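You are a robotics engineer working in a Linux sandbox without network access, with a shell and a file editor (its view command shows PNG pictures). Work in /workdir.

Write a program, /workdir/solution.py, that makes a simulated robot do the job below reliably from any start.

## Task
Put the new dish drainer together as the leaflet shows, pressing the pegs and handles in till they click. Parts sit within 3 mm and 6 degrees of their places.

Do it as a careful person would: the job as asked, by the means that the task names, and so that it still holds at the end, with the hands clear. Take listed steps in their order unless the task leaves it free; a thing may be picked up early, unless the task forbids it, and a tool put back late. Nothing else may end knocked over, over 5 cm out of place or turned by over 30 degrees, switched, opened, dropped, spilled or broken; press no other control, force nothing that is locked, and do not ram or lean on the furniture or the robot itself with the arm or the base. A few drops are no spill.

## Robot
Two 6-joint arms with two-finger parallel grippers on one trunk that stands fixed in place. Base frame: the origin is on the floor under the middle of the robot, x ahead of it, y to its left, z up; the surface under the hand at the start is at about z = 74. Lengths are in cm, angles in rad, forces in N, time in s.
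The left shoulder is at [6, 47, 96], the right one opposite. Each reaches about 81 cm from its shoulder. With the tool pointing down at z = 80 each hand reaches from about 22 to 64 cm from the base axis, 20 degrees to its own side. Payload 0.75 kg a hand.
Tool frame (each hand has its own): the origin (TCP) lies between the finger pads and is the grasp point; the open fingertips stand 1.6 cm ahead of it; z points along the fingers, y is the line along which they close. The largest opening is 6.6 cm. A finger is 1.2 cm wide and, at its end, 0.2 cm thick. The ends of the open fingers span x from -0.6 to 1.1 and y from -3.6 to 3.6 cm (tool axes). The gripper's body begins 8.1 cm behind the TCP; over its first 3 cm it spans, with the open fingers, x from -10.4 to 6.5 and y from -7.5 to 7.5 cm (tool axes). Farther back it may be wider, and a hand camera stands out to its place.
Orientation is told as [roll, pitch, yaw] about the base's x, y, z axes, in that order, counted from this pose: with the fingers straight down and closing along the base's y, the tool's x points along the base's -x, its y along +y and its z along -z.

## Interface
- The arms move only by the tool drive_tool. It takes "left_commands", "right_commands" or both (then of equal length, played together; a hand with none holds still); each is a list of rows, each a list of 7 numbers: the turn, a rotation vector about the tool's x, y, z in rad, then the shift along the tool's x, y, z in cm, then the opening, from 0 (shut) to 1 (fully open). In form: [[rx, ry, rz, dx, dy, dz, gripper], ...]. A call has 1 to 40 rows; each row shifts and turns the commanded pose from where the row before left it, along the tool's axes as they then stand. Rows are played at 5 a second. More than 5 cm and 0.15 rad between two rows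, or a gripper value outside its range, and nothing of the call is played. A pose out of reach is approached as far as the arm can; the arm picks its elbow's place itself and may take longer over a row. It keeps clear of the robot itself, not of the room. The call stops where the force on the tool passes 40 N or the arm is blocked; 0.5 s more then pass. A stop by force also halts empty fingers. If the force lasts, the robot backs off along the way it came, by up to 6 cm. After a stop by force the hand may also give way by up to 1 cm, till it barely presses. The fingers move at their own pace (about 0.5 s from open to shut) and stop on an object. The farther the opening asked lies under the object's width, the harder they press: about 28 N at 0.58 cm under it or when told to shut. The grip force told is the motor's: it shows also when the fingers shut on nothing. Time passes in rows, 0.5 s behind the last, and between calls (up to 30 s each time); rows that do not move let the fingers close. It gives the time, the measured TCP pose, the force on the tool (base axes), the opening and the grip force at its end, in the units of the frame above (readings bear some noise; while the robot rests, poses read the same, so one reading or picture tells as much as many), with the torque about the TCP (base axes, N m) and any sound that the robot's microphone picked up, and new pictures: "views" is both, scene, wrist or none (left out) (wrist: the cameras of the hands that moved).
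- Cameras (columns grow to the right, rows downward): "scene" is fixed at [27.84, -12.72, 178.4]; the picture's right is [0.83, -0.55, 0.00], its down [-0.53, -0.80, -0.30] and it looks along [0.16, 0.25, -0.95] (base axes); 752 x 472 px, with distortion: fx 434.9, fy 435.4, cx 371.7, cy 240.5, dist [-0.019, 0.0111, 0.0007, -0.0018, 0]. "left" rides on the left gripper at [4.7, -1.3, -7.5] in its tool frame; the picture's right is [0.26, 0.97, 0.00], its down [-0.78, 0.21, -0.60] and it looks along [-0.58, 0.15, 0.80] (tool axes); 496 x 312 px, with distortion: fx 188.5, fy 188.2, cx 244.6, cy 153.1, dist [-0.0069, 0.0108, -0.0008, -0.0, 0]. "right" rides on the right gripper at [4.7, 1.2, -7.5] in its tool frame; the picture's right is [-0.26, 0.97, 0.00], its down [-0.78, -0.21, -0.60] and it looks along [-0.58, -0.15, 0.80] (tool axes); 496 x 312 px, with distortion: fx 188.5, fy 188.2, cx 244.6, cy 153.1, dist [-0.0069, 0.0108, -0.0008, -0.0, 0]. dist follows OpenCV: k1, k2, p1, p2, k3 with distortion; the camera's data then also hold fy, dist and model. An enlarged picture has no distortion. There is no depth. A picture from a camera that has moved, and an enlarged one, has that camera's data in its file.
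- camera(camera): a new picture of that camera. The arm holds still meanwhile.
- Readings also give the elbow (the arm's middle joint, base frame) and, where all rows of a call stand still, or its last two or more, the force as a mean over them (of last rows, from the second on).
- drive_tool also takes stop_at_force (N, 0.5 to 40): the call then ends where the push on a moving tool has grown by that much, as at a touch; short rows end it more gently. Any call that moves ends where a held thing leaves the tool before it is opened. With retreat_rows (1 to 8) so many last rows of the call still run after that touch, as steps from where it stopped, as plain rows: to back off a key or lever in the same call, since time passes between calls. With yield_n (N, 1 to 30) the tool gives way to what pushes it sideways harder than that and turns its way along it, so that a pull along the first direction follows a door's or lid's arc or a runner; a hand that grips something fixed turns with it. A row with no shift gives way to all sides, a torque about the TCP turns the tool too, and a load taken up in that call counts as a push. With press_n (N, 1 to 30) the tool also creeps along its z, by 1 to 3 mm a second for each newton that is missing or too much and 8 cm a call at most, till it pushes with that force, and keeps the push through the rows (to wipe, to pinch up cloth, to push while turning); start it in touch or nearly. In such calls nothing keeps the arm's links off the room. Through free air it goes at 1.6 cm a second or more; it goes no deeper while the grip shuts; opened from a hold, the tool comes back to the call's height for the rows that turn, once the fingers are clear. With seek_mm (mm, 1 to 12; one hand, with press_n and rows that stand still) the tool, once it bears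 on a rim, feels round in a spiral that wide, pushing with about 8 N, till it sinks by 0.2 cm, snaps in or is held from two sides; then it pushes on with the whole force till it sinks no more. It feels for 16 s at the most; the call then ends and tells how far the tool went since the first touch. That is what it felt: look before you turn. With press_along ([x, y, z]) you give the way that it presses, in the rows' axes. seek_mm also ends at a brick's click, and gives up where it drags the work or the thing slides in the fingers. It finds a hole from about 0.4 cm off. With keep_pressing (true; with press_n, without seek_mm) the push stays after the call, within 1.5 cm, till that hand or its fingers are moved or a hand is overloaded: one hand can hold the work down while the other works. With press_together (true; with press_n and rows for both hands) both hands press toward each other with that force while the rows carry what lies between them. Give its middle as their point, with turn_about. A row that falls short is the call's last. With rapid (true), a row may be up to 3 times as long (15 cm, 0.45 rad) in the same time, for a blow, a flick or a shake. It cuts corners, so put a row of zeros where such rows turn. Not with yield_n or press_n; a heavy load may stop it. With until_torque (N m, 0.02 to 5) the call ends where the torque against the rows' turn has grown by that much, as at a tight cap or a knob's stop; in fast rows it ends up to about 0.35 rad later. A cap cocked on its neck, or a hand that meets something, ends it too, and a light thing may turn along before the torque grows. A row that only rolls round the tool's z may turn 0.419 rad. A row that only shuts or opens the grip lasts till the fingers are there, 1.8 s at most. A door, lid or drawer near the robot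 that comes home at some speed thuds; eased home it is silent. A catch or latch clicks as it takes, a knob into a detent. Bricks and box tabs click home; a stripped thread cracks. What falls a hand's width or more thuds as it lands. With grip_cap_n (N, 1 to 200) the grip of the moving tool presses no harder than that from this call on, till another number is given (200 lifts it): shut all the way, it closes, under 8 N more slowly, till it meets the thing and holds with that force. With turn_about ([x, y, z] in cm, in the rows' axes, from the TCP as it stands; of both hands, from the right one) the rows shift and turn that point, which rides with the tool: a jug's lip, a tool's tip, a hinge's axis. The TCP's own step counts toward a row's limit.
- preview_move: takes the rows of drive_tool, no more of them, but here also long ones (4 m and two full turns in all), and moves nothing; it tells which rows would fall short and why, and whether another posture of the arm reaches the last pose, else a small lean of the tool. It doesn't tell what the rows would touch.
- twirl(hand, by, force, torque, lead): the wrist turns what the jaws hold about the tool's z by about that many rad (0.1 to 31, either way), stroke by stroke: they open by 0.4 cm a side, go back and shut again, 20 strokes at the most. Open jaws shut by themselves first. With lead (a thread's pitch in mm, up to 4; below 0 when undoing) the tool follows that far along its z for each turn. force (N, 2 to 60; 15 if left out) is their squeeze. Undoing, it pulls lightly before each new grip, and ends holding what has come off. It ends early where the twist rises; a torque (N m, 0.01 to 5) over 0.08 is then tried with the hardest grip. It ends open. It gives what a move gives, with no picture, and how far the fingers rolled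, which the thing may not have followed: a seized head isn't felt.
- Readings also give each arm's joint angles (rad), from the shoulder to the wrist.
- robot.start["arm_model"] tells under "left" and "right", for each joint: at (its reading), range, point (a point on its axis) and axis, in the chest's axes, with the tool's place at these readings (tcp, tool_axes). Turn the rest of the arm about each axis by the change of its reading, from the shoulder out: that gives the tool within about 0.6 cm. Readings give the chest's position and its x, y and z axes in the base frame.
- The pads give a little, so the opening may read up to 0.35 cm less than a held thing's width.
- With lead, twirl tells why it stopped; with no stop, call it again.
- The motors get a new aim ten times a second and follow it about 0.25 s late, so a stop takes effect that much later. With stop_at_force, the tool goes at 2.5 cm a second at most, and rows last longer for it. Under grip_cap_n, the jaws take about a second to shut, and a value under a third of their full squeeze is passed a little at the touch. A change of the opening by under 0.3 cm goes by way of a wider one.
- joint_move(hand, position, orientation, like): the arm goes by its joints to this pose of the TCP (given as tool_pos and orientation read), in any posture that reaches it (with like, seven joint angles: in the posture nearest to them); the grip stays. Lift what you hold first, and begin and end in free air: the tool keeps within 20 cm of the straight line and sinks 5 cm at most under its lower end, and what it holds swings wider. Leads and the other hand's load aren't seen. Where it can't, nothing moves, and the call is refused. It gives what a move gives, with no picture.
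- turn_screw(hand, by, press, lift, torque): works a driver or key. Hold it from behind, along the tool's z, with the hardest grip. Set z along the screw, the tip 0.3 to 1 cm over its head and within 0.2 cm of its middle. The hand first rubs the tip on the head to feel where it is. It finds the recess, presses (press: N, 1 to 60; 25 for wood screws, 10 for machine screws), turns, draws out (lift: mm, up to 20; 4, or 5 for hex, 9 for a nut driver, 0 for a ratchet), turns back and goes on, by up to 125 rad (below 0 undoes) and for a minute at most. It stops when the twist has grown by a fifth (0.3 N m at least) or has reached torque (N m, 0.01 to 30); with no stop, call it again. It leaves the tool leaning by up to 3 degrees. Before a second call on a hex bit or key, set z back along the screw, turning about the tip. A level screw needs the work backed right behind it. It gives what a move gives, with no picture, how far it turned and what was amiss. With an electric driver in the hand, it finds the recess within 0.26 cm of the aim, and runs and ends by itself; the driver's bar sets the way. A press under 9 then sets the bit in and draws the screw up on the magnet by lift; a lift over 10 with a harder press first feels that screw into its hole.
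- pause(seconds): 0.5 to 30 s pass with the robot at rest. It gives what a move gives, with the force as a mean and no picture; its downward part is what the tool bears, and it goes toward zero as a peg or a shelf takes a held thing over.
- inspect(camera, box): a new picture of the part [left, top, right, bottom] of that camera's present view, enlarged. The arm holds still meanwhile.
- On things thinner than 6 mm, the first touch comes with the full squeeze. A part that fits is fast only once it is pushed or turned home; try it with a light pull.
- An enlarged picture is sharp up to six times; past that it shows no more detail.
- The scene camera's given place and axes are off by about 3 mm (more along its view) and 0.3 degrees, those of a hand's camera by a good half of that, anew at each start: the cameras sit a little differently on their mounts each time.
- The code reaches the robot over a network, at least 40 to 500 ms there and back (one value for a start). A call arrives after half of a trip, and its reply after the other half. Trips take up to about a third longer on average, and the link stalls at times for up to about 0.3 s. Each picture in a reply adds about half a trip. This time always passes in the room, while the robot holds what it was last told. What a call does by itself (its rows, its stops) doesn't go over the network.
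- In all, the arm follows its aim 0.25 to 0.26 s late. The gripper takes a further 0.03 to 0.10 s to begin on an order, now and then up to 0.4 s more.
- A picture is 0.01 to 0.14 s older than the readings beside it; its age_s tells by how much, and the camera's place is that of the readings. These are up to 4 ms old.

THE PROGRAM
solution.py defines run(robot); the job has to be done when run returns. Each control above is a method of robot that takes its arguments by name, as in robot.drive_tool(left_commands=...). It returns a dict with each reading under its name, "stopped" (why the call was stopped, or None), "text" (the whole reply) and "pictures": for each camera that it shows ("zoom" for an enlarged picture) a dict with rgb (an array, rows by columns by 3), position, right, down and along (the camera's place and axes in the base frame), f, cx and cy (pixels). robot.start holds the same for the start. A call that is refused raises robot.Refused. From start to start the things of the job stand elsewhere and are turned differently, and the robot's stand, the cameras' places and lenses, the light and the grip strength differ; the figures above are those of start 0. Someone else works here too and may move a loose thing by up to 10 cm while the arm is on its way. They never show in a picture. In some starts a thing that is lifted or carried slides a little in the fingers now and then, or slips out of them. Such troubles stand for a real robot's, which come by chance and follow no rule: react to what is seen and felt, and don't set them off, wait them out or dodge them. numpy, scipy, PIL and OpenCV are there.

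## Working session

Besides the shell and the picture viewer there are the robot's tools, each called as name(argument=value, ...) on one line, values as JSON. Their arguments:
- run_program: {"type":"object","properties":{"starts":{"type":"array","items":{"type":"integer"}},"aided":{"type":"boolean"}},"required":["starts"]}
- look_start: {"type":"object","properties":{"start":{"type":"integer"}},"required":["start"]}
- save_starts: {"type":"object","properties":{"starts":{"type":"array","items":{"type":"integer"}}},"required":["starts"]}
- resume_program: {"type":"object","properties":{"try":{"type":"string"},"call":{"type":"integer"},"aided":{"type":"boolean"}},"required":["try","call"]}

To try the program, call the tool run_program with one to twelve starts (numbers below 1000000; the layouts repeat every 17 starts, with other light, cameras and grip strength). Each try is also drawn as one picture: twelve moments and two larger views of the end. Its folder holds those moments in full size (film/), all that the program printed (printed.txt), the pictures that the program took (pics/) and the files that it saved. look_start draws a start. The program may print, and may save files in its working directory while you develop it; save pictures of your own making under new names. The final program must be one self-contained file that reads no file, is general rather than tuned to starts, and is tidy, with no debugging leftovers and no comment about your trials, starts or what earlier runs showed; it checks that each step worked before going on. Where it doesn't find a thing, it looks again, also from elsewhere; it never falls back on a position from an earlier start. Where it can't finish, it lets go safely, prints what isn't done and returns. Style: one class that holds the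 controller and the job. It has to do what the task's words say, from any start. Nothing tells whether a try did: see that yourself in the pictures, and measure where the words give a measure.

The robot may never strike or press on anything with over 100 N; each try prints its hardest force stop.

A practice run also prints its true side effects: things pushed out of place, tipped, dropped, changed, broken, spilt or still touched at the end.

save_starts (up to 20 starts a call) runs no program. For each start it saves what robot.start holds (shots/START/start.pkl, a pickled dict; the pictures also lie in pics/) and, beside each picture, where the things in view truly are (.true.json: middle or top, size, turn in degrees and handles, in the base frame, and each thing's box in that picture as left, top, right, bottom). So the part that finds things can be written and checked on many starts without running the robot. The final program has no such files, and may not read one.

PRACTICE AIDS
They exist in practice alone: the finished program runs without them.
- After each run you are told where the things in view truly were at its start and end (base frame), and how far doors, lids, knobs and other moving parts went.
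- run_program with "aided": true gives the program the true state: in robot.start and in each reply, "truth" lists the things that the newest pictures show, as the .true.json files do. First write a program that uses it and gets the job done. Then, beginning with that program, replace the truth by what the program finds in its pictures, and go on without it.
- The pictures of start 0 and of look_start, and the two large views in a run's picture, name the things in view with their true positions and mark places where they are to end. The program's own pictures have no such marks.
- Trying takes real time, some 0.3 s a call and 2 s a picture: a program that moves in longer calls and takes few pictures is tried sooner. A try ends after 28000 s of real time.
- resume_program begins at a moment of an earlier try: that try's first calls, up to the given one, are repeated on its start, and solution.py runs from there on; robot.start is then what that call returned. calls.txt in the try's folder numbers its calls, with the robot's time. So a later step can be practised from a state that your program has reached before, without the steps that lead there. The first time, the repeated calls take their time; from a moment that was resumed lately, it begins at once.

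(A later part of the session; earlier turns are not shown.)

run_program(starts=[100,101,102,103,104,105,106,107,108,109,110,111], aided=true)

```text
start 100: the program ran to its end; ended at 2202 s after 890 calls; force stops 0; side effects: drainer peg on the floor; drainer peg on the floor; picture: runs/038_start100/film.png
truly, at the start (base frame, cm): drainer base middle [50.8, 0.3, 75.2], turned -84.0 degrees; tall plate hoop middle [52.5, 40.2, 79.1], turned -86.0 degrees; tall plate hoop middle [39.0, 32.2, 79.1], turned -86.0 degrees; tall plate hoop middle [53.5, 26.2, 79.1], turned -86.0 degrees; low plate hoop middle [38.5, 39.2, 77.7], turned -86.0 degrees; low plate hoop middle [53.0, 33.2, 77.7], turned -86.0 degrees; low plate hoop middle [39.5, 25.2, 77.7], turned -86.0 degrees; cutlery cup middle [42.3, -29.2, 79.1], turned -99.0 degrees; cutlery cup middle [32.2, -47.4, 78.7], turned -147.0 degrees; tumbler peg middle [35.0, -24.0, 79.1], turned 90.0 degrees; tumbler peg middle [35.0, -29.0, 79.1], turned 90.0 degrees; tumbler peg middle [35.0, -34.0, 79.1], turned 90.0 degrees; tumbler peg middle [35.0, -39.0, 79.1], turned 90.0 degrees; drainer handle middle [51.5, -33.5, 77.6], turned -90.0 degrees; drainer handle middle [51.5, -39.5, 77.6], turned -90.0 degrees; peg packing tray middle [45.5, -31.5, 74.8], turned -90.0 degrees
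truly, at the end (base frame, cm): drainer base middle [42.7, -0.4, 75.2], turned -31.0 degrees; tall plate hoop middle [37.1, 7.7, 79.2], turned -31.0 degrees; tall plate hoop middle [34.6, 9.2, 79.2], turned -31.0 degrees; tall plate hoop middle [39.6, 6.2, 79.2], turned -31.0 degrees; low plate hoop middle [44.6, 3.3, 77.8], turned 149.0 degrees; low plate hoop middle [42.1, 4.7, 77.8], turned 149.0 degrees; low plate hoop middle [47.1, 1.8, 77.8], turned 149.0 degrees; cutlery cup middle [54.5, 0.9, 79.2], turned 59.0 degrees; cutlery cup middle [51.0, -5.1, 79.2], turned 60.0 degrees; tumbler peg middle [34.9, -24.0, 79.1], turned 90.0 degrees; tumbler peg middle [12.2, -25.5, 0.8], turned 98.0 degrees; tumbler peg middle [34.8, -34.0, 79.1], turned 90.0 degrees; drainer handle middle [55.8, -8.2, 77.7], turned -30.0 degrees; drainer handle middle [29.6, 7.3, 77.7], turned -31.0 degrees
the low hoop has slipped out of the fingers
the cup has slipped out of the fingers
the cup has slipped out of the fingers
the peg has slipped out of the fingers
the fallen peg cannot be picked up
the fallen peg cannot be picked up
the fallen peg cannot be picked up
the fallen peg is not in sight
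the fallen peg cannot be picked up
Not done: a low hoop does not sit in its socket; a tall hoop does not sit in its socket; a low hoop does not sit in its socket; a tall hoop does not sit in its socket; a low hoop does not sit in its socket; a tall hoop does not sit in its socket; a peg does not sit in its socket; a peg does not sit in its socket; a peg does not sit in its socket; a peg does not sit in its socket; a cup does not sit in its socket; a cup does not sit in its socket

start 101: the program ran to its end; ended at 1978 s after 874 calls; force stops 0; side effects: none; picture: runs/038_start101/film.png
truly, at the start (base frame, cm): drainer base middle [49.1, 11.0, 75.2], turned -87.0 degrees; tall plate hoop middle [52.5, 48.5, 79.1], turned -90.0 degrees; tall plate hoop middle [38.5, 41.5, 79.1], turned -90.0 degrees; tall plate hoop middle [52.5, 34.5, 79.1], turned -90.0 degrees; low plate hoop middle [38.5, 48.5, 77.7], turned -90.0 degrees; low plate hoop middle [52.5, 41.5, 77.7], turned -90.0 degrees; low plate hoop middle [38.5, 34.5, 77.7], turned -90.0 degrees; cutlery cup middle [55.0, -15.0, 79.1], turned -90.0 degrees; cutlery cup middle [34.4, -39.3, 78.7], turned 34.0 degrees; tumbler peg middle [35.0, -14.0, 79.1], turned 90.0 degrees; tumbler peg middle [35.0, -19.0, 79.1], turned 90.0 degrees; tumbler peg middle [35.0, -24.0, 79.1], turned 90.0 degrees; tumbler peg middle [35.0, -29.0, 79.1], turned 90.0 degrees; drainer handle middle [51.5, -23.5, 77.6], turned -90.0 degrees; drainer handle middle [51.5, -29.5, 77.6], turned -90.0 degrees; hoop packing tray middle [45.5, 41.5, 74.8], turned -90.0 degrees
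truly, at the end (base frame, cm): drainer base middle [40.5, 6.3, 75.2], turned -11.0 degrees; tall plate hoop middle [32.6, 12.2, 79.2], turned -11.0 degrees; tall plate hoop middle [29.8, 12.7, 79.2], turned -11.0 degrees; tall plate hoop middle [35.4, 11.6, 79.2], turned -11.0 degrees; low plate hoop middle [41.1, 10.5, 77.8], turned -11.0 degrees; low plate hoop middle [43.9, 9.9, 77.8], turned -11.0 degrees; low plate hoop middle [38.3, 11.0, 77.8], turned -11.0 degrees; cutlery cup middle [49.9, 4.7, 79.2], turned 79.0 degrees; cutlery cup middle [51.2, 11.6, 79.2], turned -11.0 degrees; tumbler peg middle [34.9, -14.1, 79.1], turned 90.0 degrees; tumbler peg middle [36.5, -2.1, 75.4], turned 91.0 degrees; tumbler peg middle [35.5, -0.1, 79.2], turned 140.0 degrees; tumbler peg middle [28.5, 1.3, 79.2], turned 48.0 degrees; drainer handle middle [25.6, 9.3, 77.7], turned -11.0 degrees; drainer handle middle [55.4, 3.4, 77.7], turned -11.0 degrees
the tall hoop has slipped out of the fingers
the cup has slipped out of the fingers
the handle has slipped out of the fingers
the cup is not where it should stand
the cup is not where it should stand
the right arm was stopped: stopped in row 10 (right hand): the held thing left the tool; the commanded pose is now the measured one
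the peg has slipped out of the fingers
the fallen peg cannot be picked up
the fallen peg cannot be picked up
Not done: a low hoop does not sit in its socket; a tall hoop does not sit in its socket; a low hoop does not sit in its socket; a tall hoop does not sit in its socket; a low hoop does not sit in its socket; a tall hoop does not sit in its socket; a peg does not sit in its socket; a peg does not sit in its socket; a cup does not sit in its socket; a cup does not sit in its socket

start 102: the program ran to its end; ended at 861 s after 352 calls; force stops 1, the hardest at 47 N; side effects: drainer hoop is still touched; picture: runs/038_start102/film.png
truly, at the start (base frame, cm): drainer base middle [57.1, 14.8, 75.2], turned 93.0 degrees; tall plate hoop middle [60.8, 52.8, 79.1], turned -89.0 degrees; tall plate hoop middle [46.9, 45.7, 79.1], turned -89.0 degrees; tall plate hoop middle [60.9, 38.8, 79.1], turned -89.0 degrees; low plate hoop middle [46.8, 52.7, 77.7], turned -89.0 degrees; low plate hoop middle [60.9, 45.8, 77.7], turned -89.0 degrees; low plate hoop middle [46.9, 38.7, 77.7], turned -89.0 degrees; cutlery cup middle [34.6, 0.5, 78.7], turned -128.0 degrees; cutlery cup middle [33.0, 15.2, 78.7], turned -95.0 degrees; tumbler peg middle [39.9, -11.8, 79.1], turned 94.0 degrees; tumbler peg middle [40.2, -16.8, 79.1], turned 94.0 degrees; tumbler peg middle [40.9, -26.8, 79.1], turned 94.0 degrees; drainer handle middle [57.0, -20.2, 77.6], turned -86.0 degrees; drainer handle middle [57.3, -26.2, 77.6], turned -86.0 degrees; hoop packing tray middle [53.9, 45.7, 74.8], turned -89.0 degrees; drainer leaflet middle [81.7, 15.2, 87.3], turned -88.0 degrees
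truly, at the end (base frame, cm): drainer base middle [43.7, 11.7, 75.2], turned 21.0 degrees; tall plate hoop middle [60.8, 52.8, 79.1], turned -89.0 degrees; tall plate hoop middle [6.6, 19.8, 83.8], turned -83.0 degrees; tall plate hoop middle [60.9, 38.8, 79.1], turned -89.0 degrees; low plate hoop middle [46.8, 52.7, 77.7], turned -89.0 degrees; low plate hoop middle [60.9, 45.8, 77.7], turned -89.0 degrees; low plate hoop middle [46.9, 38.7, 77.7], turned -89.0 degrees; cutlery cup middle [42.9, -41.8, 78.7], turned -176.0 degrees; cutlery cup middle [35.2, 40.7, 78.7], turned -86.0 degrees; tumbler peg middle [39.9, -11.8, 79.1], turned 94.0 degrees; tumbler peg middle [40.2, -16.8, 79.1], turned 94.0 degrees; tumbler peg middle [40.5, -21.8, 79.1], turned 94.0 degrees; tumbler peg middle [40.9, -26.8, 79.1], turned 94.0 degrees; drainer handle middle [57.0, -20.2, 77.6], turned -86.0 degrees; drainer handle middle [57.4, -26.2, 77.6], turned -86.0 degrees
the tall hoop has slipped out of the fingers
the left arm was stopped: stopped in row 1 (left hand): the force on the tool passed its limit at 47 N (the readings are from after the stop); the commanded pose is now the measured one
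the fallen tall hoop is not in sight
the fallen tall hoop is not in sight
the fallen tall hoop is not in sight
the fallen tall hoop is not in sight
the fallen tall hoop is not in sight
Not done: a low hoop does not sit in its socket; a tall hoop does not sit in its socket; a low hoop does not sit in its socket; a tall hoop does not sit in its socket; a low hoop does not sit in its socket; a tall hoop does not sit in its socket; a handle does not sit in its socket; a handle does not sit in its socket; a peg does not sit in its socket; a peg does not sit in its socket; a peg does not sit in its socket; a peg does not sit in its socket; a cup does not sit in its socket; a cup does not sit in its socket

start 103: the program ran to its end; ended at 988 s after 414 calls; force stops 0; side effects: drainer hoop is still touched; drainer hoop does not stay where it was left; picture: runs/038_start103/film.png
truly, at the start (base frame, cm): drainer base middle [53.1, 4.8, 75.2], turned 178.0 degrees; tall plate hoop middle [64.2, 38.9, 79.1], turned -86.0 degrees; tall plate hoop middle [50.7, 30.9, 79.1], turned -86.0 degrees; tall plate hoop middle [65.2, 24.9, 79.1], turned -86.0 degrees; low plate hoop middle [50.2, 37.9, 77.7], turned -86.0 degrees; low plate hoop middle [64.7, 31.9, 77.7], turned -86.0 degrees; low plate hoop middle [51.2, 23.9, 77.7], turned -86.0 degrees; cutlery cup middle [38.5, -26.5, 78.7], turned -86.0 degrees; cutlery cup middle [37.5, -36.1, 78.7], turned 14.0 degrees; tumbler peg middle [47.2, -23.6, 79.1], turned 91.0 degrees; tumbler peg middle [47.3, -28.6, 79.1], turned 91.0 degrees; tumbler peg middle [47.4, -33.6, 79.1], turned 91.0 degrees; tumbler peg middle [47.4, -38.6, 79.1], turned 91.0 degrees; drainer handle middle [63.9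, -32.8, 77.6], turned -89.0 degrees; drainer handle middle [64.0, -38.8, 77.6], turned -89.0 degrees; hoop packing tray middle [57.7, 31.4, 74.8], turned -86.0 degrees
truly, at the end (base frame, cm): drainer base middle [43.3, 1.3, 75.2], turned -100.0 degrees; tall plate hoop middle [49.0, 9.3, 79.2], turned -100.0 degrees; tall plate hoop middle [48.5, 6.4, 79.2], turned -100.0 degrees; tall plate hoop middle [49.4, 12.2, 79.2], turned -100.0 degrees; low plate hoop middle [63.3, 2.8, 80.7], turned 47.0 degrees; low plate hoop middle [47.0, -2.1, 77.8], turned -100.0 degrees; low plate hoop middle [47.4, 0.8, 77.8], turned -100.0 degrees; cutlery cup middle [38.5, -26.5, 78.7], turned -86.0 degrees; cutlery cup middle [37.5, -36.1, 78.7], turned 14.0 degrees; tumbler peg middle [47.8, -23.6, 79.1], turned 90.0 degrees; tumbler peg middle [47.8, -28.6, 79.1], turned 90.0 degrees; tumbler peg middle [47.8, -33.6, 79.1], turned 90.0 degrees; tumbler peg middle [47.8, -38.6, 79.1], turned 90.0 degrees; drainer handle middle [64.3, -33.1, 77.6], turned -90.0 degrees; drainer handle middle [64.3, -39.1, 77.6], turned -90.0 degrees; drainer leaflet middle [87.0, -3.4, 87.3], turned -89.0 degrees
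the low hoop has slipped out of the fingers
the fingers missed the low hoop
the fingers missed the low hoop
the right arm fell short
the right arm fell short
the right arm fell short
the right arm fell short
the right arm fell short
the right arm fell short
the right arm fell short
the right arm fell short
Not done: a low hoop does not sit in its socket; a tall hoop does not sit in its socket; a low hoop does not sit in its socket; a tall hoop does not sit in its socket; a low hoop does not sit in its socket; a tall hoop does not sit in its socket; a handle does not sit in its socket; a handle does not sit in its socket; a peg does not sit in its socket; a peg does not sit in its socket; a peg does not sit in its socket; a peg does not sit in its socket; a cup does not sit in its socket; a cup does not sit in its socket

start 104: the program ran to its end; ended at 2028 s after 873 calls; force stops 0; side effects: none; picture: runs/038_start104/film.png
truly, at the start (base frame, cm): drainer base middle [52.5, 14.1, 75.2], turned -88.0 degrees; tall plate hoop middle [60.0, 55.0, 79.1], turned -88.0 degrees; tall plate hoop middle [46.3, 47.5, 79.1], turned -88.0 degrees; tall plate hoop middle [60.6, 41.0, 79.1], turned -88.0 degrees; low plate hoop middle [46.1, 54.5, 77.7], turned -88.0 degrees; low plate hoop middle [60.3, 48.0, 77.7], turned -88.0 degrees; low plate hoop middle [46.6, 40.5, 77.7], turned -88.0 degrees; cutlery cup middle [58.1, -12.7, 79.1], turned -60.0 degrees; cutlery cup middle [34.1, 2.3, 78.7], turned -104.0 degrees; tumbler peg middle [40.5, -9.8, 79.1], turned 91.0 degrees; tumbler peg middle [40.5, -14.8, 79.1], turned 91.0 degrees; tumbler peg middle [40.6, -19.8, 79.1], turned 91.0 degrees; tumbler peg middle [40.7, -24.8,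 79.1], turned 91.0 degrees; drainer handle middle [57.1, -19.0, 77.6], turned -89.0 degrees; drainer handle middle [57.2, -25.0, 77.6], turned -89.0 degrees; hoop packing tray middle [53.3, 47.7, 74.8], turned -88.0 degrees
truly, at the end (base frame, cm): drainer base middle [44.2, 9.0, 75.2], turned -7.0 degrees; tall plate hoop middle [38.8, 14.0, 79.2], turned -7.0 degrees; tall plate hoop middle [33.0, 14.7, 79.2], turned -7.0 degrees; tall plate hoop middle [35.8, 14.3, 79.2], turned -7.0 degrees; low plate hoop middle [41.6, 13.6, 77.8], turned -7.0 degrees; low plate hoop middle [47.4, 12.8, 77.8], turned 173.0 degrees; low plate hoop middle [44.5, 13.2, 77.8], turned 173.0 degrees; cutlery cup middle [53.6, 8.1, 79.2], turned 83.0 degrees; cutlery cup middle [54.5, 15.0, 79.2], turned 83.0 degrees; tumbler peg middle [40.3, -9.8, 79.1], turned 91.0 degrees; tumbler peg middle [40.3, -14.8, 79.1], turned 91.0 degrees; tumbler peg middle [40.4, -19.8, 79.1], turned 91.0 degrees; tumbler peg middle [40.5, -24.8, 79.1], turned -136.0 degrees; drainer handle middle [29.1, 10.9, 77.7], turned -7.0 degrees; drainer handle middle [59.3, 7.2, 77.7], turned -7.0 degrees
the left arm was stopped: stopped in row 13 (left hand): the held thing left the tool; the commanded pose is now the measured one
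the low hoop has slipped out of the fingers
the low hoop has slipped out of the fingers
the fingers missed the low hoop
the peg has slipped out of the fingers
the right arm was stopped: stopped in row 21 (right hand): the held thing left the tool; the commanded pose is now the measured one
the peg has slipped out of the fingers
the cup is not where it should stand
Not done: a peg does not sit in its socket; a peg does not sit in its socket; a peg does not sit in its socket; a peg does not sit in its socket; a cup does not sit in its socket

start 105: the program ran to its end; ended at 806 s after 324 calls; force stops 0; side effects: drainer hoop is still touched; picture: runs/038_start105/film.png
truly, at the start (base frame, cm): drainer base middle [47.3, -3.9, 75.2], turned -89.0 degrees; tall plate hoop middle [54.5, 33.9, 79.1], turned -90.0 degrees; tall plate hoop middle [40.5, 26.9, 79.1], turned -90.0 degrees; tall plate hoop middle [54.5, 19.9, 79.1], turned -90.0 degrees; low plate hoop middle [40.5, 33.9, 77.7], turned -90.0 degrees; low plate hoop middle [54.5, 26.9, 77.7], turned -90.0 degrees; low plate hoop middle [40.5, 19.9, 77.7], turned -90.0 degrees; cutlery cup middle [54.6, -31.5, 79.1], turned -89.0 degrees; cutlery cup middle [30.3, -12.7, 78.7], turned -110.0 degrees; tumbler peg middle [34.6, -31.0, 79.1], turned 91.0 degrees; tumbler peg middle [34.7, -36.0, 79.1], turned 91.0 degrees; tumbler peg middle [34.9, -41.0, 79.1], turned 91.0 degrees; tumbler peg middle [35.0, -46.0, 79.1], turned 91.0 degrees; drainer handle middle [51.3, -40.1, 77.6], turned -89.0 degrees; drainer handle middle [51.5, -46.1, 77.6], turned -89.0 degrees; peg packing tray middle [45.3, -38.3, 74.8], turned -89.0 degrees
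truly, at the end (base frame, cm): drainer base middle [38.5, 0.6, 75.2], turned -7.0 degrees; tall plate hoop middle [30.2, 5.9, 79.2], turned 173.0 degrees; tall plate hoop middle [27.3, 6.3, 79.2], turned 173.0 degrees; tall plate hoop middle [51.9, 11.5, 84.5], turned -127.0 degrees; low plate hoop middle [40.7, 30.6, 77.7], turned -97.0 degrees; low plate hoop middle [53.8, 22.6, 77.7], turned -97.0 degrees; low plate hoop middle [38.9, 16.7, 77.7], turned -97.0 degrees; cutlery cup middle [54.6, -31.6, 79.1], turned -89.0 degrees; cutlery cup middle [43.2, -33.4, 79.1], turned -176.0 degrees; tumbler peg middle [34.6, -31.1, 79.1], turned 91.0 degrees; tumbler peg middle [34.8, -36.1, 79.1], turned 91.0 degrees; tumbler peg middle [34.9, -41.1, 79.1], turned 91.0 degrees; tumbler peg middle [35.0, -46.1, 79.1], turned 91.0 degrees; drainer handle middle [51.3, -40.2, 77.6], turned -89.0 degrees; drainer handle middle [51.5, -46.2, 77.6], turned -89.0 degrees; hoop packing tray middle [46.7, 22.8, 74.8], turned -97.0 degrees
the tall hoop has slipped out of the fingers
the tall hoop does not go in
the hoops' tray is not where it was
the hoops' tray is not where it was
the hoops' tray is not where it was
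the hoops' tray is not where it was
the hoops' tray is not where it was
the hoops' tray is not where it was
the hoops' tray is not where it was
Not done: a low hoop does not sit in its socket; a tall hoop does not sit in its socket; a low hoop does not sit in its socket; a tall hoop does not sit in its socket; a low hoop does not sit in its socket; a tall hoop does not sit in its socket; a handle does not sit in its socket; a handle does not sit in its socket; a peg does not sit in its socket; a peg does not sit in its socket; a peg does not sit in its socket; a peg does not sit in its socket; a cup does not sit in its socket; a cup does not sit in its socket

start 106: the program ran to its end; ended at 1140 s after 503 calls; force stops 0; side effects: none; picture: runs/038_start106/film.png
truly, at the start (base frame, cm): drainer base middle [56.6, 14.3, 75.2], turned -93.0 degrees; tall plate hoop middle [61.8, 52.1, 79.1], turned -90.0 degrees; tall plate hoop middle [47.8, 45.1, 79.1], turned -90.0 degrees; tall plate hoop middle [61.7, 38.1, 79.1], turned -90.0 degrees; low plate hoop middle [47.8, 52.1, 77.7], turned -90.0 degrees; low plate hoop middle [61.8, 45.1, 77.7], turned -90.0 degrees; low plate hoop middle [47.7, 38.1, 77.7], turned -90.0 degrees; cutlery cup middle [54.8, -34.0, 78.7], turned -57.0 degrees; cutlery cup middle [38.7, 13.3, 78.7], turned -132.0 degrees; tumbler peg middle [45.0, -9.0, 79.1], turned 90.0 degrees; tumbler peg middle [45.0, -14.0, 79.1], turned 90.0 degrees; tumbler peg middle [45.0, -19.0, 79.1], turned 90.0 degrees; tumbler peg middle [45.0, -24.0, 79.1], turned 90.0 degrees; drainer handle middle [61.5, -18.5, 77.6], turned -90.0 degrees; drainer handle middle [61.5, -24.5, 77.6], turned -90.0 degrees; hoop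 packing tray middle [54.8, 45.1, 74.8], turned -90.0 degrees
truly, at the end (base frame, cm): drainer base middle [43.1, 14.6, 75.2], turned -99.0 degrees; tall plate hoop middle [48.6, 22.8, 79.2], turned -99.0 degrees; tall plate hoop middle [49.1, 25.6, 79.2], turned -99.0 degrees; tall plate hoop middle [48.2, 19.9, 79.2], turned -99.0 degrees; low plate hoop middle [47.7, 16.6, 76.2], turned -99.0 degrees; low plate hoop middle [61.7, 45.0, 77.7], turned -90.0 degrees; low plate hoop middle [46.8, 11.2, 77.8], turned 81.0 degrees; cutlery cup middle [54.8, -34.0, 78.7], turned -57.0 degrees; cutlery cup middle [21.7, -37.7, 2.6], turned 125.0 degrees; tumbler peg middle [45.0, -9.0, 79.1], turned 90.0 degrees; tumbler peg middle [44.2, -14.3, 79.1], turned 90.0 degrees; tumbler peg middle [45.0, -19.0, 79.1], turned 90.0 degrees; tumbler peg middle [45.0, -24.0, 79.1], turned 90.0 degrees; drainer handle middle [61.5, -18.5, 77.6], turned -90.0 degrees; drainer handle middle [61.5, -24.5, 77.6], turned -90.0 degrees
the low hoop has slipped out of the fingers
the fallen cup is not in sight
the fallen cup is not in sight
the fallen cup is not in sight
the fallen cup is not in sight
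the fallen cup is not in sight
Not done: a low hoop does not sit in its socket; a tall hoop does not sit in its socket; a low hoop does not sit in its socket; a tall hoop does not sit in its socket; a low hoop does not sit in its socket; a tall hoop does not sit in its socket; a handle does not sit in its socket; a handle does not sit in its socket; a peg does not sit in its socket; a peg does not sit in its socket; a peg does not sit in its socket; a peg does not sit in its socket; a cup does not sit in its socket; a cup does not sit in its socket

start 107: the program ran to its end; ended at 1083 s after 480 calls; force stops 0; side effects: none; picture: runs/038_start107/film.png
truly, at the start (base frame, cm): drainer base middle [51.8, 0.1, 75.2], turned 85.0 degrees; tall plate hoop middle [64.0, 40.1, 79.1], turned -88.0 degrees; tall plate hoop middle [50.3, 32.7, 79.1], turned -88.0 degrees; tall plate hoop middle [64.5, 26.1, 79.1], turned -88.0 degrees; low plate hoop middle [50.0, 39.7, 77.7], turned -88.0 degrees; low plate hoop middle [64.3, 33.1, 77.7], turned -88.0 degrees; low plate hoop middle [50.5, 25.7, 77.7], turned -88.0 degrees; cutlery cup middle [52.4, -29.6, 79.1], turned 19.0 degrees; cutlery cup middle [37.7, -37.4, 78.7], turned -14.0 degrees; tumbler peg middle [46.1, -25.7, 79.1], turned 93.0 degrees; tumbler peg middle [46.4, -30.7, 79.1], turned 93.0 degrees; tumbler peg middle [46.6, -35.7, 79.1], turned 93.0 degrees; tumbler peg middle [46.9, -40.6, 79.1], turned 93.0 degrees; drainer handle middle [63.1, -34.3, 77.6], turned -87.0 degrees; drainer handle middle [63.4, -40.3, 77.6], turned -87.0 degrees; peg packing tray middle [57.0, -32.6, 74.8], turned -87.0 degrees
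truly, at the end (base frame, cm): drainer base middle [43.1, -3.6, 75.2], turned -85.0 degrees; tall plate hoop middle [46.8, 2.7, 79.2], turned 95.0 degrees; tall plate hoop middle [46.3, 8.5, 79.2], turned 95.0 degrees; tall plate hoop middle [46.5, 5.6, 79.2], turned 95.0 degrees; low plate hoop middle [47.6, -6.0, 77.8], turned 95.0 degrees; low plate hoop middle [47.3, -3.1, 77.8], turned 95.0 degrees; low plate hoop middle [47.0, -0.2, 77.8], turned 95.0 degrees; cutlery cup middle [60.2, -13.1, 77.8], turned -175.0 degrees; cutlery cup middle [44.2, -13.1, 79.2], turned 95.0 degrees; tumbler peg middle [46.1, -25.7, 79.1], turned 93.0 degrees; tumbler peg middle [46.4, -30.7, 79.1], turned 93.0 degrees; tumbler peg middle [46.6, -35.7, 79.1], turned 93.0 degrees; tumbler peg middle [46.9, -40.7, 79.1], turned 93.0 degrees; drainer handle middle [63.1, -34.4, 77.6], turned -87.0 degrees; drainer handle middle [63.4, -40.4, 77.6], turned -87.0 degrees
the tall hoop has slipped out of the fingers
the low hoop is not where it should stand
the fingers missed the low hoop
the cup has slipped out of the fingers
the fallen cup cannot be picked up
the fallen cup cannot be picked up
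the fallen cup cannot be picked up
the fallen cup cannot be picked up
the fallen cup cannot be picked up
Not done: a low hoop does not sit in its socket; a tall hoop does not sit in its socket; a low hoop does not sit in its socket; a tall hoop does not sit in its socket; a low hoop does not sit in its socket; a tall hoop does not sit in its socket; a handle does not sit in its socket; a handle does not sit in its socket; a peg does not sit in its socket; a peg does not sit in its socket; a peg does not sit in its socket; a peg does not sit in its socket; a cup does not sit in its socket; a cup does not sit in its socket

start 108: the program ran to its end; ended at 1253 s after 605 calls; force stops 0; side effects: none; picture: runs/038_start108/film.png
truly, at the start (base frame, cm): drainer base middle [52.3, 10.8, 75.2], turned -94.0 degrees; tall plate hoop middle [53.9, 49.3, 79.1], turned -93.0 degrees; tall plate hoop middle [39.6, 43.1, 79.1], turned -93.0 degrees; tall plate hoop middle [53.1, 35.3, 79.1], turned -93.0 degrees; low plate hoop middle [40.0, 50.1, 77.7], turned -93.0 degrees; low plate hoop middle [53.5, 42.3, 77.7], turned -93.0 degrees; low plate hoop middle [39.2, 36.1, 77.7], turned -93.0 degrees; cutlery cup middle [64.6, -20.6, 78.7], turned -37.0 degrees; cutlery cup middle [29.6, -3.1, 78.7], turned 63.0 degrees; tumbler peg middle [35.0, -14.0, 79.1], turned 90.0 degrees; tumbler peg middle [35.0, -19.0, 79.1], turned 90.0 degrees; tumbler peg middle [35.0, -24.0, 79.1], turned 90.0 degrees; tumbler peg middle [35.0, -29.0, 79.1], turned 90.0 degrees; drainer handle middle [51.5, -23.5, 77.6], turned -90.0 degrees; drainer handle middle [51.5, -29.5, 77.6], turned -90.0 degrees; hoop packing tray middle [46.6, 42.7, 74.8],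 turned -93.0 degrees
truly, at the end (base frame, cm): drainer base middle [40.9, 6.0, 75.2], turned -12.0 degrees; tall plate hoop middle [35.9, 11.4, 79.2], turned -12.0 degrees; tall plate hoop middle [30.2, 12.5, 79.2], turned -12.0 degrees; tall plate hoop middle [33.1, 11.9, 79.2], turned -12.0 degrees; low plate hoop middle [41.6, 10.1, 77.8], turned -12.0 degrees; low plate hoop middle [44.4, 9.5, 77.8], turned -12.0 degrees; low plate hoop middle [38.8, 10.8, 77.8], turned -12.0 degrees; cutlery cup middle [51.6, 11.0, 79.2], turned -12.0 degrees; cutlery cup middle [50.2, 4.2, 79.2], turned -102.0 degrees; tumbler peg middle [49.9, -3.3, 79.2], turned 138.0 degrees; tumbler peg middle [42.9, -1.8, 79.2], turned 125.0 degrees; tumbler peg middle [35.8, -0.4, 79.2], turned 121.0 degrees; tumbler peg middle [28.8, 1.2, 79.2], turned 18.0 degrees; drainer handle middle [55.8, 2.9, 77.7], turned -12.0 degrees; drainer handle middle [26.0, 9.1, 77.7], turned -12.0 degrees
the cup has slipped out of the fingers
the fallen cup is not where it was seen
The drainer is put together.

start 109: the program ran to its end; ended at 1988 s after 818 calls; force stops 1, the hardest at 42 N; side effects: none; picture: runs/038_start109/film.png
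truly, at the start (base frame, cm): drainer base middle [54.2, 14.2, 75.2], turned -89.0 degrees; tall plate hoop middle [59.2, 51.9, 79.1], turned -94.0 degrees; tall plate hoop middle [44.7, 46.0, 79.1], turned -94.0 degrees; tall plate hoop middle [58.2, 38.0, 79.1], turned -94.0 degrees; low plate hoop middle [45.3, 53.0, 77.7], turned -94.0 degrees; low plate hoop middle [58.7, 44.9, 77.7], turned -94.0 degrees; low plate hoop middle [44.2, 39.0, 77.7], turned -94.0 degrees; cutlery cup middle [38.3, -33.6, 78.7], turned 113.0 degrees; cutlery cup middle [35.0, 6.0, 78.7], turned 37.0 degrees; tumbler peg middle [40.0, -9.0, 79.1], turned 90.0 degrees; tumbler peg middle [40.0, -14.0, 79.1], turned 90.0 degrees; tumbler peg middle [40.0, -19.0, 79.1], turned 90.0 degrees; tumbler peg middle [40.0, -24.0, 79.1], turned 90.0 degrees; drainer handle middle [56.5, -18.5, 77.6], turned -90.0 degrees; drainer handle middle [56.5, -24.5, 77.6], turned -90.0 degrees; peg packing tray middle [50.5, -16.5, 74.8], turned -90.0 degrees
truly, at the end (base frame, cm): drainer base middle [43.8, 6.4, 75.2], turned -1.0 degrees; tall plate hoop middle [37.9, 10.7, 79.2], turned -1.0 degrees; tall plate hoop middle [32.1, 10.8, 79.2], turned -1.0 degrees; tall plate hoop middle [35.0, 10.7, 79.2], turned -1.0 degrees; low plate hoop middle [43.7, 10.6, 77.8], turned -1.0 degrees; low plate hoop middle [46.7, 10.5, 77.8], turned -1.0 degrees; low plate hoop middle [40.8, 10.6, 77.8], turned -1.0 degrees; cutlery cup middle [53.5, 13.3, 79.2], turned -1.0 degrees; cutlery cup middle [53.3, 6.3, 79.2], turned -1.0 degrees; tumbler peg middle [38.1, -12.7, 78.9], turned 89.0 degrees; tumbler peg middle [54.4, -1.1, 79.2], turned 119.0 degrees; tumbler peg middle [39.8, -20.7, 79.1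], turned 91.0 degrees; tumbler peg middle [39.6, -23.8, 79.0], turned 98.0 degrees; drainer handle middle [28.6, 6.7, 77.7], turned -1.0 degrees; drainer handle middle [59.0, 6.0, 77.7], turned -1.0 degrees
the cup is not where it was
the cup has slipped out of the fingers
the cup is not where it was
the right arm was stopped: stopped in row 6 (right hand): the force on the tool passed its limit at 42 N (the readings are from after the stop); the commanded pose is now the measured one
the base is not where it was
the cup is not where it was
the cup is not where it was
the cup has slipped out of the fingers
the peg is not where it should stand
the peg is not where it should stand
the cup is not where it should stand
Not done: a peg does not sit in its socket; a peg does not sit in its socket; a peg does not sit in its socket; a cup does not sit in its socket; a cup does not sit in its socket

start 110: the program ran to its end; ended at 1013 s after 403 calls; force stops 0; side effects: none; picture: runs/038_start110/film.png
truly, at the start (base frame, cm): drainer base middle [48.6, 10.2, 75.2], turned 157.0 degrees; tall plate hoop middle [57.7, 48.3, 79.1], turned -88.0 degrees; tall plate hoop middle [43.9, 40.9, 79.1], turned -88.0 degrees; tall plate hoop middle [58.1, 34.3, 79.1], turned -88.0 degrees; low plate hoop middle [43.7, 47.9, 77.7], turned -88.0 degrees; low plate hoop middle [57.9, 41.3, 77.7], turned -88.0 degrees; low plate hoop middle [44.1, 33.9, 77.7], turned -88.0 degrees; cutlery cup middle [47.0, -24.5, 79.1], turned 180.0 degrees; cutlery cup middle [53.0, -39.2, 78.7], turned -65.0 degrees; tumbler peg middle [40.0, -14.0, 79.1], turned 90.0 degrees; tumbler peg middle [40.0, -19.0, 79.1], turned 90.0 degrees; tumbler peg middle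 [40.0, -24.0, 79.1], turned 90.0 degrees; tumbler peg middle [40.0, -29.0, 79.1], turned 90.0 degrees; drainer handle middle [56.5, -23.5, 77.6], turned -90.0 degrees; drainer handle middle [56.5, -29.5, 77.6], turned -90.0 degrees; hoop packing tray middle [50.9, 41.1, 74.8], turned -88.0 degrees
truly, at the end (base frame, cm): drainer base middle [37.8, 8.8, 75.2], turned -92.0 degrees; tall plate hoop middle [42.4, 17.5, 79.2], turned -92.0 degrees; tall plate hoop middle [42.5, 20.4, 79.2], turned -92.0 degrees; tall plate hoop middle [42.3, 14.6, 79.2], turned -92.0 degrees; low plate hoop middle [42.0, 8.5, 77.8], turned -92.0 degrees; low plate hoop middle [43.3, 11.1, 77.9], turned 88.0 degrees; low plate hoop middle [41.9, 5.9, 77.8], turned -92.0 degrees; cutlery cup middle [48.8, -25.2, 79.1], turned 176.0 degrees; cutlery cup middle [53.0, -39.2, 78.7], turned -65.0 degrees; tumbler peg middle [42.6, -14.3, 79.1], turned 86.0 degrees; tumbler peg middle [42.2, -19.2, 79.1], turned 86.0 degrees; tumbler peg middle [41.9, -24.2, 79.1], turned 86.0 degrees; tumbler peg middle [41.5, -29.2, 79.1], turned 86.0 degrees; drainer handle middle [58.4, -24.9, 77.6], turned -94.0 degrees; drainer handle middle [58.0, -30.9, 77.6], turned -94.0 degrees
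the low hoop has slipped out of the fingers
the low hoop has slipped out of the fingers
the fingers missed the low hoop
the fingers missed the low hoop
the fingers missed the low hoop
the fingers missed the low hoop
the fingers missed the low hoop
Not done: a low hoop does not sit in its socket; a tall hoop does not sit in its socket; a low hoop does not sit in its socket; a tall hoop does not sit in its socket; a low hoop does not sit in its socket; a tall hoop does not sit in its socket; a handle does not sit in its socket; a handle does not sit in its socket; a peg does not sit in its socket; a peg does not sit in its socket; a peg does not sit in its socket; a peg does not sit in its socket; a cup does not sit in its socket; a cup does not sit in its socket

start 111: the program ran to its end; ended at 1257 s after 539 calls; force stops 2, the hardest at 52 N; side effects: drainer hoop is still touched; picture: runs/038_start111/film.png
truly, at the start (base frame, cm): drainer base middle [48.3, 4.6, 75.2], turned -86.0 degrees; tall plate hoop middle [55.1, 44.0, 79.1], turned -95.0 degrees; tall plate hoop middle [40.6, 38.1, 79.1], turned -95.0 degrees; tall plate hoop middle [54.0, 30.0, 79.1], turned -95.0 degrees; low plate hoop middle [41.2, 45.1, 77.7], turned -95.0 degrees; low plate hoop middle [54.6, 37.0, 77.7], turned -95.0 degrees; low plate hoop middle [40.0, 31.2, 77.7], turned -95.0 degrees; cutlery cup middle [29.9, -5.2, 78.7], turned 101.0 degrees; cutlery cup middle [39.7, -44.3, 78.7], turned 19.0 degrees; tumbler peg middle [35.0, -19.0, 79.1], turned 90.0 degrees; tumbler peg middle [35.0, -24.0, 79.1], turned 90.0 degrees; tumbler peg middle [35.0, -29.0, 79.1], turned 90.0 degrees; tumbler peg middle [35.0, -34.0, 79.1], turned 90.0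 degrees; drainer handle middle [51.5, -28.5, 77.6], turned -90.0 degrees; drainer handle middle [51.5, -34.5, 77.6], turned -90.0 degrees; peg packing tray middle [45.5, -26.5, 74.8], turned -90.0 degrees
truly, at the end (base frame, cm): drainer base middle [40.7, 2.6, 75.2], turned -27.0 degrees; tall plate hoop middle [34.7, 10.3, 79.2], turned -26.0 degrees; tall plate hoop middle [32.1, 11.7, 79.2], turned -27.0 degrees; tall plate hoop middle [37.3, 9.0, 79.2], turned -27.0 degrees; low plate hoop middle [41.4, 45.0, 77.7], turned -95.0 degrees; low plate hoop middle [54.8, 37.0, 77.7], turned -95.0 degrees; low plate hoop middle [-2.0, 16.8, 83.8], turned 58.0 degrees; cutlery cup middle [42.9, -55.1, 78.7], turned 90.0 degrees; cutlery cup middle [39.7, -44.3, 78.7], turned 19.0 degrees; tumbler peg middle [35.2, -19.2, 79.1], turned 89.0 degrees; tumbler peg middle [35.1, -24.2, 79.1], turned 89.0 degrees; tumbler peg middle [35.1, -29.2, 79.1], turned 89.0 degrees; tumbler peg middle [35.0, -34.2, 79.1], turned 89.0 degrees; drainer handle middle [51.5, -28.8, 77.6], turned -91.0 degrees; drainer handle middle [51.5, -34.8, 77.6], turned -91.0 degrees
the tall hoop has slipped out of the fingers
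the low hoop has slipped out of the fingers
the left arm was stopped: stopped in row 5 (left hand): the force on the tool passed its limit at 52 N (the readings are from after the stop); the commanded pose is now the measured one
the left arm was stopped: stopped in row 1 (left hand): the force on the tool passed its limit at 43 N (the readings are from after the stop); the commanded pose is now the measured one
the fallen low hoop is not in sight
the fallen low hoop is not in sight
the fallen low hoop is not in sight
the fallen low hoop is not in sight
the fallen low hoop is not in sight
Not done: a low hoop does not sit in its socket; a tall hoop does not sit in its socket; a low hoop does not sit in its socket; a tall hoop does not sit in its socket; a low hoop does not sit in its socket; a tall hoop does not sit in its socket; a handle does not sit in its socket; a handle does not sit in its socket; a peg does not sit in its socket; a peg does not sit in its socket; a peg does not sit in its socket; a peg does not sit in its socket; a cup does not sit in its socket; a cup does not sit in its socket
```

```bash
cd /workdir; for s in 100 101 102 103; do echo "== $s"; grep -E "DROP|RESCUE|SET|TROUBLE|VERDICT|TIMECAP|stood" runs/038_start$s/log.txt | cut -c1-150; done
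```

```text
== 100
382/178 DROP low [38.4   5.11 77.31] 
386/182 TROUBLE the low hoop has slipped out of the fingers 
413/192 RESCUE low left 5.14 5 13.38 
451/207 SET low 0.04 0.00 [52.56 34.03 74.4 ] 0.00 15.60 
654/293 DROP cup [ 43.26 -24.12  86.4 ] 
662/297 TROUBLE the cup has slipped out of the fingers 
688/305 RESCUE cup right 1.00 0 2.09 
720/319 SET cup 0.00 0.00 [ 48.  -26.5  74.3] 0.00 0.39 
746/327 stood [0.14 -0.04 0.04 | 0.3 -0.2 -0.3] 
919/397 DROP cup [ 38.19 -29.28  86.77] 
925/401 TROUBLE the cup has slipped out of the fingers 
946/408 RESCUE cup right 1.99 20 20.46 
977/421 SET cup 0.40 0.00 [ 48.  -26.5  74.3] 0.00 63.05 
1001/428 stood [0.03 0.00 0.90 | 0.6 -1.1 -1.0] 
1337/573 DROP peg [ 34.24 -39.57  86.34] 
1343/577 TROUBLE the peg has slipped out of the fingers 
1490/630 RESCUE peg right 10005.61 6 60.00 
1490/630 TROUBLE the fallen peg cannot be picked up 
1540/642 RESCUE peg right 10004.25 23 65.51 
1540/642 TROUBLE the fallen peg cannot be picked up 
1589/654 RESCUE peg right 10014.03 13 46.59 
1589/654 TROUBLE the fallen peg cannot be picked up 
1918/757 TROUBLE the fallen peg is not in sight 
2178/852 RESCUE peg right 10003.97 21 51.22 
2178/852 TROUBLE the fallen peg cannot be picked up 
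2202/853 END 10 VERDICT [('peg', np.float64(23.56), -0.0, 0), ('peg', np.float64(19.31), -0.0, 0), ('peg', np.float64(17.15), -0.0, 0), ('peg', np.flo
== 101
152/63 DROP tall [40.89 18.37 85.35] 
156/67 TROUBLE the tall hoop has slipped out of the fingers 
176/76 RESCUE tall left 1.35 2 6.21 
209/89 SET tall 0.01 0.00 [51.65 34.33 74.39] 0.00 7.14 
566/277 DROP cup [42.19 -5.12 87.42] 
570/281 TROUBLE the cup has slipped out of the fingers 
590/289 RESCUE cup left 3.93 17 15.51 
629/305 SET cup 2.12 2.00 [56.   12.75 76.6 ] 90.00 17.27 
650/313 stood [0.13 -0.06 0.13 | -0.3 -0.0 0.5] 
680/325 RESCUE cup left 2.00 23 45.41 
720/341 SET cup 0.25 0.00 [56.5 23.5 73.9] 0.00 45.29 
748/349 stood [0.17 0.10 0.04 | 0.5 0.0 0.2] 
1010/468 DROP handle [ 49.76 -19.72  86.4 ] 
1016/472 TROUBLE the handle has slipped out of the fingers 
1034/479 RESCUE handle right 1.16 0 11.86 
1064/492 SET handle 0.01 0.00 [ 50.79 -23.24  74.38] 0.00 9.70 
1193/550 TROUBLE the cup is not where it should stand 
1228/563 TROUBLE the cup is not where it should stand 
1252/571 RESCUE cup left 1.00 0 3.30 
1288/585 SET cup 0.00 0.00 [48.5 24.5 73.9] 0.00 0.38 
1310/593 stood [-0.48 0.14 -0.02 | 0.2 1.0 -0.0] 
1788/823 TROUBLE the right arm was stopped: stopped in row 10 (right hand): the held thing left the tool; the commanded pose is now the measured one 
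1797/825 TROUBLE the peg has slipped out of the fingers 
1910/853 RESCUE peg right 10025.28 3 132.29 
1910/853 TROUBLE the fallen peg cannot be picked up 
1953/860 RESCUE peg right 10014.66 11 42.00 
1953/860 TROUBLE the fallen peg cannot be picked up 
1953/860 TIMECAP 
1978/861 END 12 VERDICT [('peg', np.float64(6.19), -3.7, 90), ('peg', np.float64(13.25), -3.7, 90)] 
== 102
68/24 stood [0.14 -0.08 0.17 | -0.1 -0.2 -0.1] 
118/46 stood [-0.01 -0.06 0.04 | 0.0 -0.0 0.6] 
222/78 DROP tall [31.6  12.57 78.76] 
226/82 TROUBLE the tall hoop has slipped out of the fingers 
254/92 RESCUE tall left 14.35 47 6.51 
287/105 SET tall 11.03 10.80 [38.21 25.87 74.6 ] 90.00 0.82 
311/114 stood [-0.01 0.12 -0.01 | 0.2 -0.0 0.0] 
345/127 RESCUE tall left 11.20 47 1.65 
374/137 TROUBLE the left arm was stopped: stopped in row 1 (left hand): the force on the tool passed its limit at 47 N (the readings are from after th
479/171 TROUBLE the fallen tall hoop is not in sight 
573/199 TROUBLE the fallen tall hoop is not in sight 
666/227 TROUBLE the fallen tall hoop is not in sight 
759/255 TROUBLE the fallen tall hoop is not in sight 
852/283 TROUBLE the fallen tall hoop is not in sight 
860/284 END 0 VERDICT [('tall', np.float64(25.98), 4.75, 92), ('tall', np.float64(28.26), 4.75, 92), ('tall', np.float64(30.65), 4.75, 92), ('low', np
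== 103
345/172 DROP low [48.2   2.79 85.3 ] 
351/176 TROUBLE the low hoop has slipped out of the fingers 
373/186 RESCUE low right 16.43 1 34.66 
414/201 SET low 15.05 14.83 [ 59.5 -55.5  74. ] 0.00 8.85 
438/208 stood [-0.11 -0.05 0.27 | -0.1 0.4 -0.1] 
467/221 RESCUE low right 13.60 36 57.18 
496/232 TROUBLE the fingers missed the low hoop 
521/242 RESCUE low right 16.14 48 4.84 
550/255 SET low 14.81 14.81 [ 52.32 -51.16  74.6 ] 90.00 1.09 
572/262 stood [-0.05 0.33 -0.06 | 0.2 0.2 -0.3] 
604/275 RESCUE low right 13.94 65 22.57 
638/287 TROUBLE the fingers missed the low hoop 
667/298 RESCUE low right 14.60 65 22.91 
702/311 SET low 14.65 14.59 [ 46.32 -53.16  74.6 ] 90.00 19.72 
725/320 stood [-0.06 -0.04 -0.08 | 0.2 -0.0 -0.3] 
760/334 RESCUE low right 15.36 30 35.63 
790/347 SET low 12.01 9.49 [63.  2. 74.] 0.00 59.27 
806/350 TROUBLE the right arm fell short 
815/356 SET low 13.19 9.49 [63.  2. 74.] 0.00 59.39 
836/359 TROUBLE the right arm fell short 
845/365 SET low 12.95 9.49 [63.  2. 74.] 0.00 59.40 
866/368 TROUBLE the right arm fell short 
875/374 SET low 12.48 9.50 [63.  2. 74.] 0.00 59.02 
895/377 TROUBLE the right arm fell short 
904/383 SET low 12.21 9.48 [63.  2. 74.] 0.00 58.97 
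925/386 TROUBLE the right arm fell short 
934/392 SET low 12.01 9.48 [63.  2. 74.] 0.00 58.96 
956/395 TROUBLE the right arm fell short 
958/397 SET low 12.50 9.48 [63.  2. 74.] 0.00 58.90 
972/401 TROUBLE the right arm fell short 
975/403 SET low 12.44 9.48 [63.  2. 74.] 0.00 58.91 
988/407 TROUBLE the right arm fell short 
988/407 END 5 VERDICT [('low', np.float64(2.88), 0.15, 0), ('cup', np.float64(18.71), -0.45, 0), ('cup', np.float64(20.01), -0.45, 0), ('handle', np.f
```

```bash
cd /workdir; for s in 104 105 106 107 108 109 110 111; do echo "== $s"; grep -E "DROP|RESCUE|SET|TROUBLE|TIMECAP" runs/038_start$s/log.txt | cut -c1-110 | uniq -f1; done
```

```text
== 104
309/146 TROUBLE the left arm was stopped: stopped in row 13 (left hand): the held thing left the tool; the com
314/147 TROUBLE the low hoop has slipped out of the fingers 
329/155 RESCUE low left 4.30 30 18.49 
373/171 SET low 2.49 2.07 [58.  18.5 74. ] 0.00 55.84 
431/193 RESCUE low left 1.59 4 14.53 
468/208 SET low 0.23 0.00 [46.1  40.56 74.41] 0.00 14.75 
673/311 DROP low [41.98 10.9  82.66] 
678/315 TROUBLE the low hoop has slipped out of the fingers 
699/325 RESCUE low left 3.82 69 7.23 
740/338 TROUBLE the fingers missed the low hoop 
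762/348 RESCUE low left 4.54 30 36.49 
800/361 SET low 1.80 1.26 [59. 30. 74.] 0.00 56.06 
854/382 RESCUE low left 1.16 3 11.66 
887/396 SET low 0.02 0.00 [59.99 47.96 74.41] 0.00 11.32 
1499/692 DROP peg [49.9  -4.04 85.04] 
1506/696 TROUBLE the peg has slipped out of the fingers 
1528/704 RESCUE peg right 4.95 17 21.77 
1571/717 SET peg 3.05 3.00 [ 53.5  -35.33  74.86] 90.00 16.24 
1628/735 RESCUE peg right 2.96 23 40.91 
1673/749 SET peg 1.25 1.00 [ 53.5 -40.   74. ] 0.00 45.10 
1695/750 TROUBLE the right arm was stopped: stopped in row 21 (right hand): the held thing left the tool; the 
1701/751 TROUBLE the peg has slipped out of the fingers 
1715/757 RESCUE peg right 3.01 9 28.25 
1756/770 SET peg 1.40 1.00 [ 45. -35.  74.] 0.00 63.00 
1818/788 RESCUE peg right 1.00 0 0.44 
1861/801 SET peg 0.00 0.00 [ 40.   -24.63  74.43] 0.00 0.50 
2016/861 TROUBLE the cup is not where it should stand 
2016/861 TIMECAP 
== 105
276/115 DROP tall [55.21 20.6  86.22] 
283/119 TROUBLE the tall hoop has slipped out of the fingers 
306/128 RESCUE tall left 4.62 28 15.10 
343/141 SET tall 1.75 1.27 [39.5 52.5 74. ] 0.00 64.04 
400/161 RESCUE tall left 1.31 4 13.17 
434/174 SET tall 0.03 0.00 [54.8  20.4  74.42] 0.00 13.18 
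535/232 TROUBLE the tall hoop does not go in 
544/238 SET tall 0.02 0.00 [54.87 20.4  74.43] 0.00 10.17 
606/259 TROUBLE the hoops' tray is not where it was 
616/265 SET tall 0.10 0.00 [53.61 15.32 74.43] 0.00 27.27 
651/274 TROUBLE the hoops' tray is not where it was 
661/280 SET tall 0.10 0.00 [53.61 15.31 74.43] 0.00 27.27 
686/284 TROUBLE the hoops' tray is not where it was 
696/290 SET tall 0.11 0.00 [53.6  15.3  74.44] 0.00 27.27 
731/299 TROUBLE the hoops' tray is not where it was 
740/305 SET tall 0.11 0.00 [53.6  15.3  74.44] 0.00 27.27 
766/309 TROUBLE the hoops' tray is not where it was 
770/311 SET tall 0.11 0.00 [53.6  15.3  74.44] 0.00 27.27 
785/315 TROUBLE the hoops' tray is not where it was 
789/317 SET tall 0.11 0.00 [53.6  15.3  74.44] 0.00 27.27 
805/321 TROUBLE the hoops' tray is not where it was 
== 106
55/21 DROP cup [ 52.85 -11.92  78.58] 
433/193 DROP low [47.1  13.83 84.99] 
438/197 TROUBLE the low hoop has slipped out of the fingers 
658/271 TROUBLE the fallen cup is not in sight 
== 107
157/63 DROP tall [51.   24.72 87.02] 
162/67 TROUBLE the tall hoop has slipped out of the fingers 
182/76 RESCUE tall left 3.39 37 31.44 
220/92 SET tall 1.66 1.37 [42.5 51.  74. ] 0.00 49.43 
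273/114 RESCUE tall left 1.63 8 20.12 
302/127 SET tall 0.07 0.00 [64.62 40.5  74.4 ] 0.00 21.50 
483/216 TROUBLE the low hoop is not where it should stand 
570/257 TROUBLE the fingers missed the low hoop 
592/267 RESCUE low left 1.02 0 12.56 
619/280 SET low 0.00 0.00 [51.08 26.07 74.4 ] 0.00 3.05 
931/430 DROP cup [ 50.39 -12.3   84.93] 
936/434 TROUBLE the cup has slipped out of the fingers 
956/442 RESCUE cup left 10001.00 0 103.92 
956/442 TROUBLE the fallen cup cannot be picked up 
984/449 RESCUE cup left 10001.00 0 103.59 
984/449 TROUBLE the fallen cup cannot be picked up 
1011/456 RESCUE cup left 10001.00 0 103.74 
1011/456 TROUBLE the fallen cup cannot be picked up 
1039/463 RESCUE cup left 10001.00 0 103.73 
1039/463 TROUBLE the fallen cup cannot be picked up 
1067/470 RESCUE cup left 10001.00 0 103.81 
1067/470 TROUBLE the fallen cup cannot be picked up 
== 108
527/264 DROP cup [42.6   1.51 85.43] 
532/268 TROUBLE the cup has slipped out of the fingers 
553/276 RESCUE cup right 6.59 15 23.33 
590/290 SET cup 2.00 2.00 [ 50.   -40.25  76.6 ] 90.00 1.85 
643/310 RESCUE cup right 2.00 9 28.00 
663/316 TROUBLE the fallen cup is not where it was seen 
687/324 RESCUE cup right 2.01 22 37.43 
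721/338 SET cup 0.31 0.00 [ 50.  -45.   73.9] 0.00 51.43 
== 109
39/9 TROUBLE the cup is not where it was 
530/236 DROP cup [ 40.7  -28.29  86.7 ] 
539/240 TROUBLE the cup has slipped out of the fingers 
562/248 RESCUE cup right 2.18 14 46.50 
597/261 SET cup 0.24 0.00 [ 48.5 -12.5  74.3] 0.00 43.43 
710/304 TROUBLE the cup is not where it was 
789/334 TROUBLE the right arm was stopped: stopped in row 6 (right hand): the force on the tool passed its lim
898/378 TROUBLE the base is not where it was 
978/405 TROUBLE the cup is not where it was 
1028/419 RESCUE cup right 5.98 16 6.62 
1060/432 SET cup 2.72 2.62 [ 40.36 -38.86  76.6 ] 90.00 0.77 
1120/453 RESCUE cup right 2.56 24 44.33 
1161/468 SET cup 0.24 0.00 [ 54.  -12.5  74.3] 0.00 44.26 
1346/550 DROP cup [ 47.27 -40.9   80.66] 
1356/555 TROUBLE the cup has slipped out of the fingers 
1376/562 RESCUE cup right 1.00 0 0.78 
1408/575 SET cup 0.00 0.00 [ 53.5 -40.   73.9] 0.00 0.62 
1764/729 TROUBLE the peg is not where it should stand 
1975/810 TROUBLE the cup is not where it should stand 
1975/810 TIMECAP 
== 110
300/121 DROP low [43.11 24.84 86.51] 
308/125 TROUBLE the low hoop has slipped out of the fingers 
334/134 RESCUE low left 4.34 38 25.60 
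369/147 SET low 3.20 2.86 [57.5 11.5 74. ] 0.00 53.15 
428/168 RESCUE low left 2.36 8 22.03 
464/184 SET low 0.51 0.00 [43.73 34.84 74.4 ] 0.00 21.08 
688/285 DROP low [43.65 11.9  87.25] 
693/289 TROUBLE the low hoop has slipped out of the fingers 
718/298 RESCUE low left 4.55 68 3.65 
753/309 TROUBLE the fingers missed the low hoop 
777/319 RESCUE low left 5.52 68 4.36 
812/330 TROUBLE the fingers missed the low hoop 
837/340 RESCUE low left 5.47 67 4.07 
875/351 TROUBLE the fingers missed the low hoop 
902/361 RESCUE low left 6.19 68 4.30 
938/372 TROUBLE the fingers missed the low hoop 
962/382 RESCUE low left 6.28 67 4.37 
1001/393 TROUBLE the fingers missed the low hoop 
== 111
268/112 DROP tall [37.28  9.56 83.56] 
272/116 TROUBLE the tall hoop has slipped out of the fingers 
299/126 RESCUE tall left 1.14 1 7.43 
336/140 SET tall 0.02 0.00 [53.76 30.25 74.4 ] 0.00 7.21 
476/202 DROP low [44.66  8.77 86.83] 
481/206 TROUBLE the low hoop has slipped out of the fingers 
504/215 RESCUE low left 12.86 40 18.43 
541/228 SET low 4.02 3.73 [36.32 53.16 74.6 ] 90.00 18.92 
606/252 RESCUE low left 4.91 23 4.05 
639/264 TROUBLE the left arm was stopped: stopped in row 5 (left hand): the force on the tool passed its limit
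665/274 RESCUE low left 4.94 24 3.71 
694/287 SET low 3.20 3.19 [37.5  52.92 74.6 ] 90.00 1.00 
751/310 RESCUE low left 3.29 30 39.57 
780/320 TROUBLE the left arm was stopped: stopped in row 1 (left hand): the force on the tool passed its limit
887/355 TROUBLE the fallen low hoop is not in sight 
```

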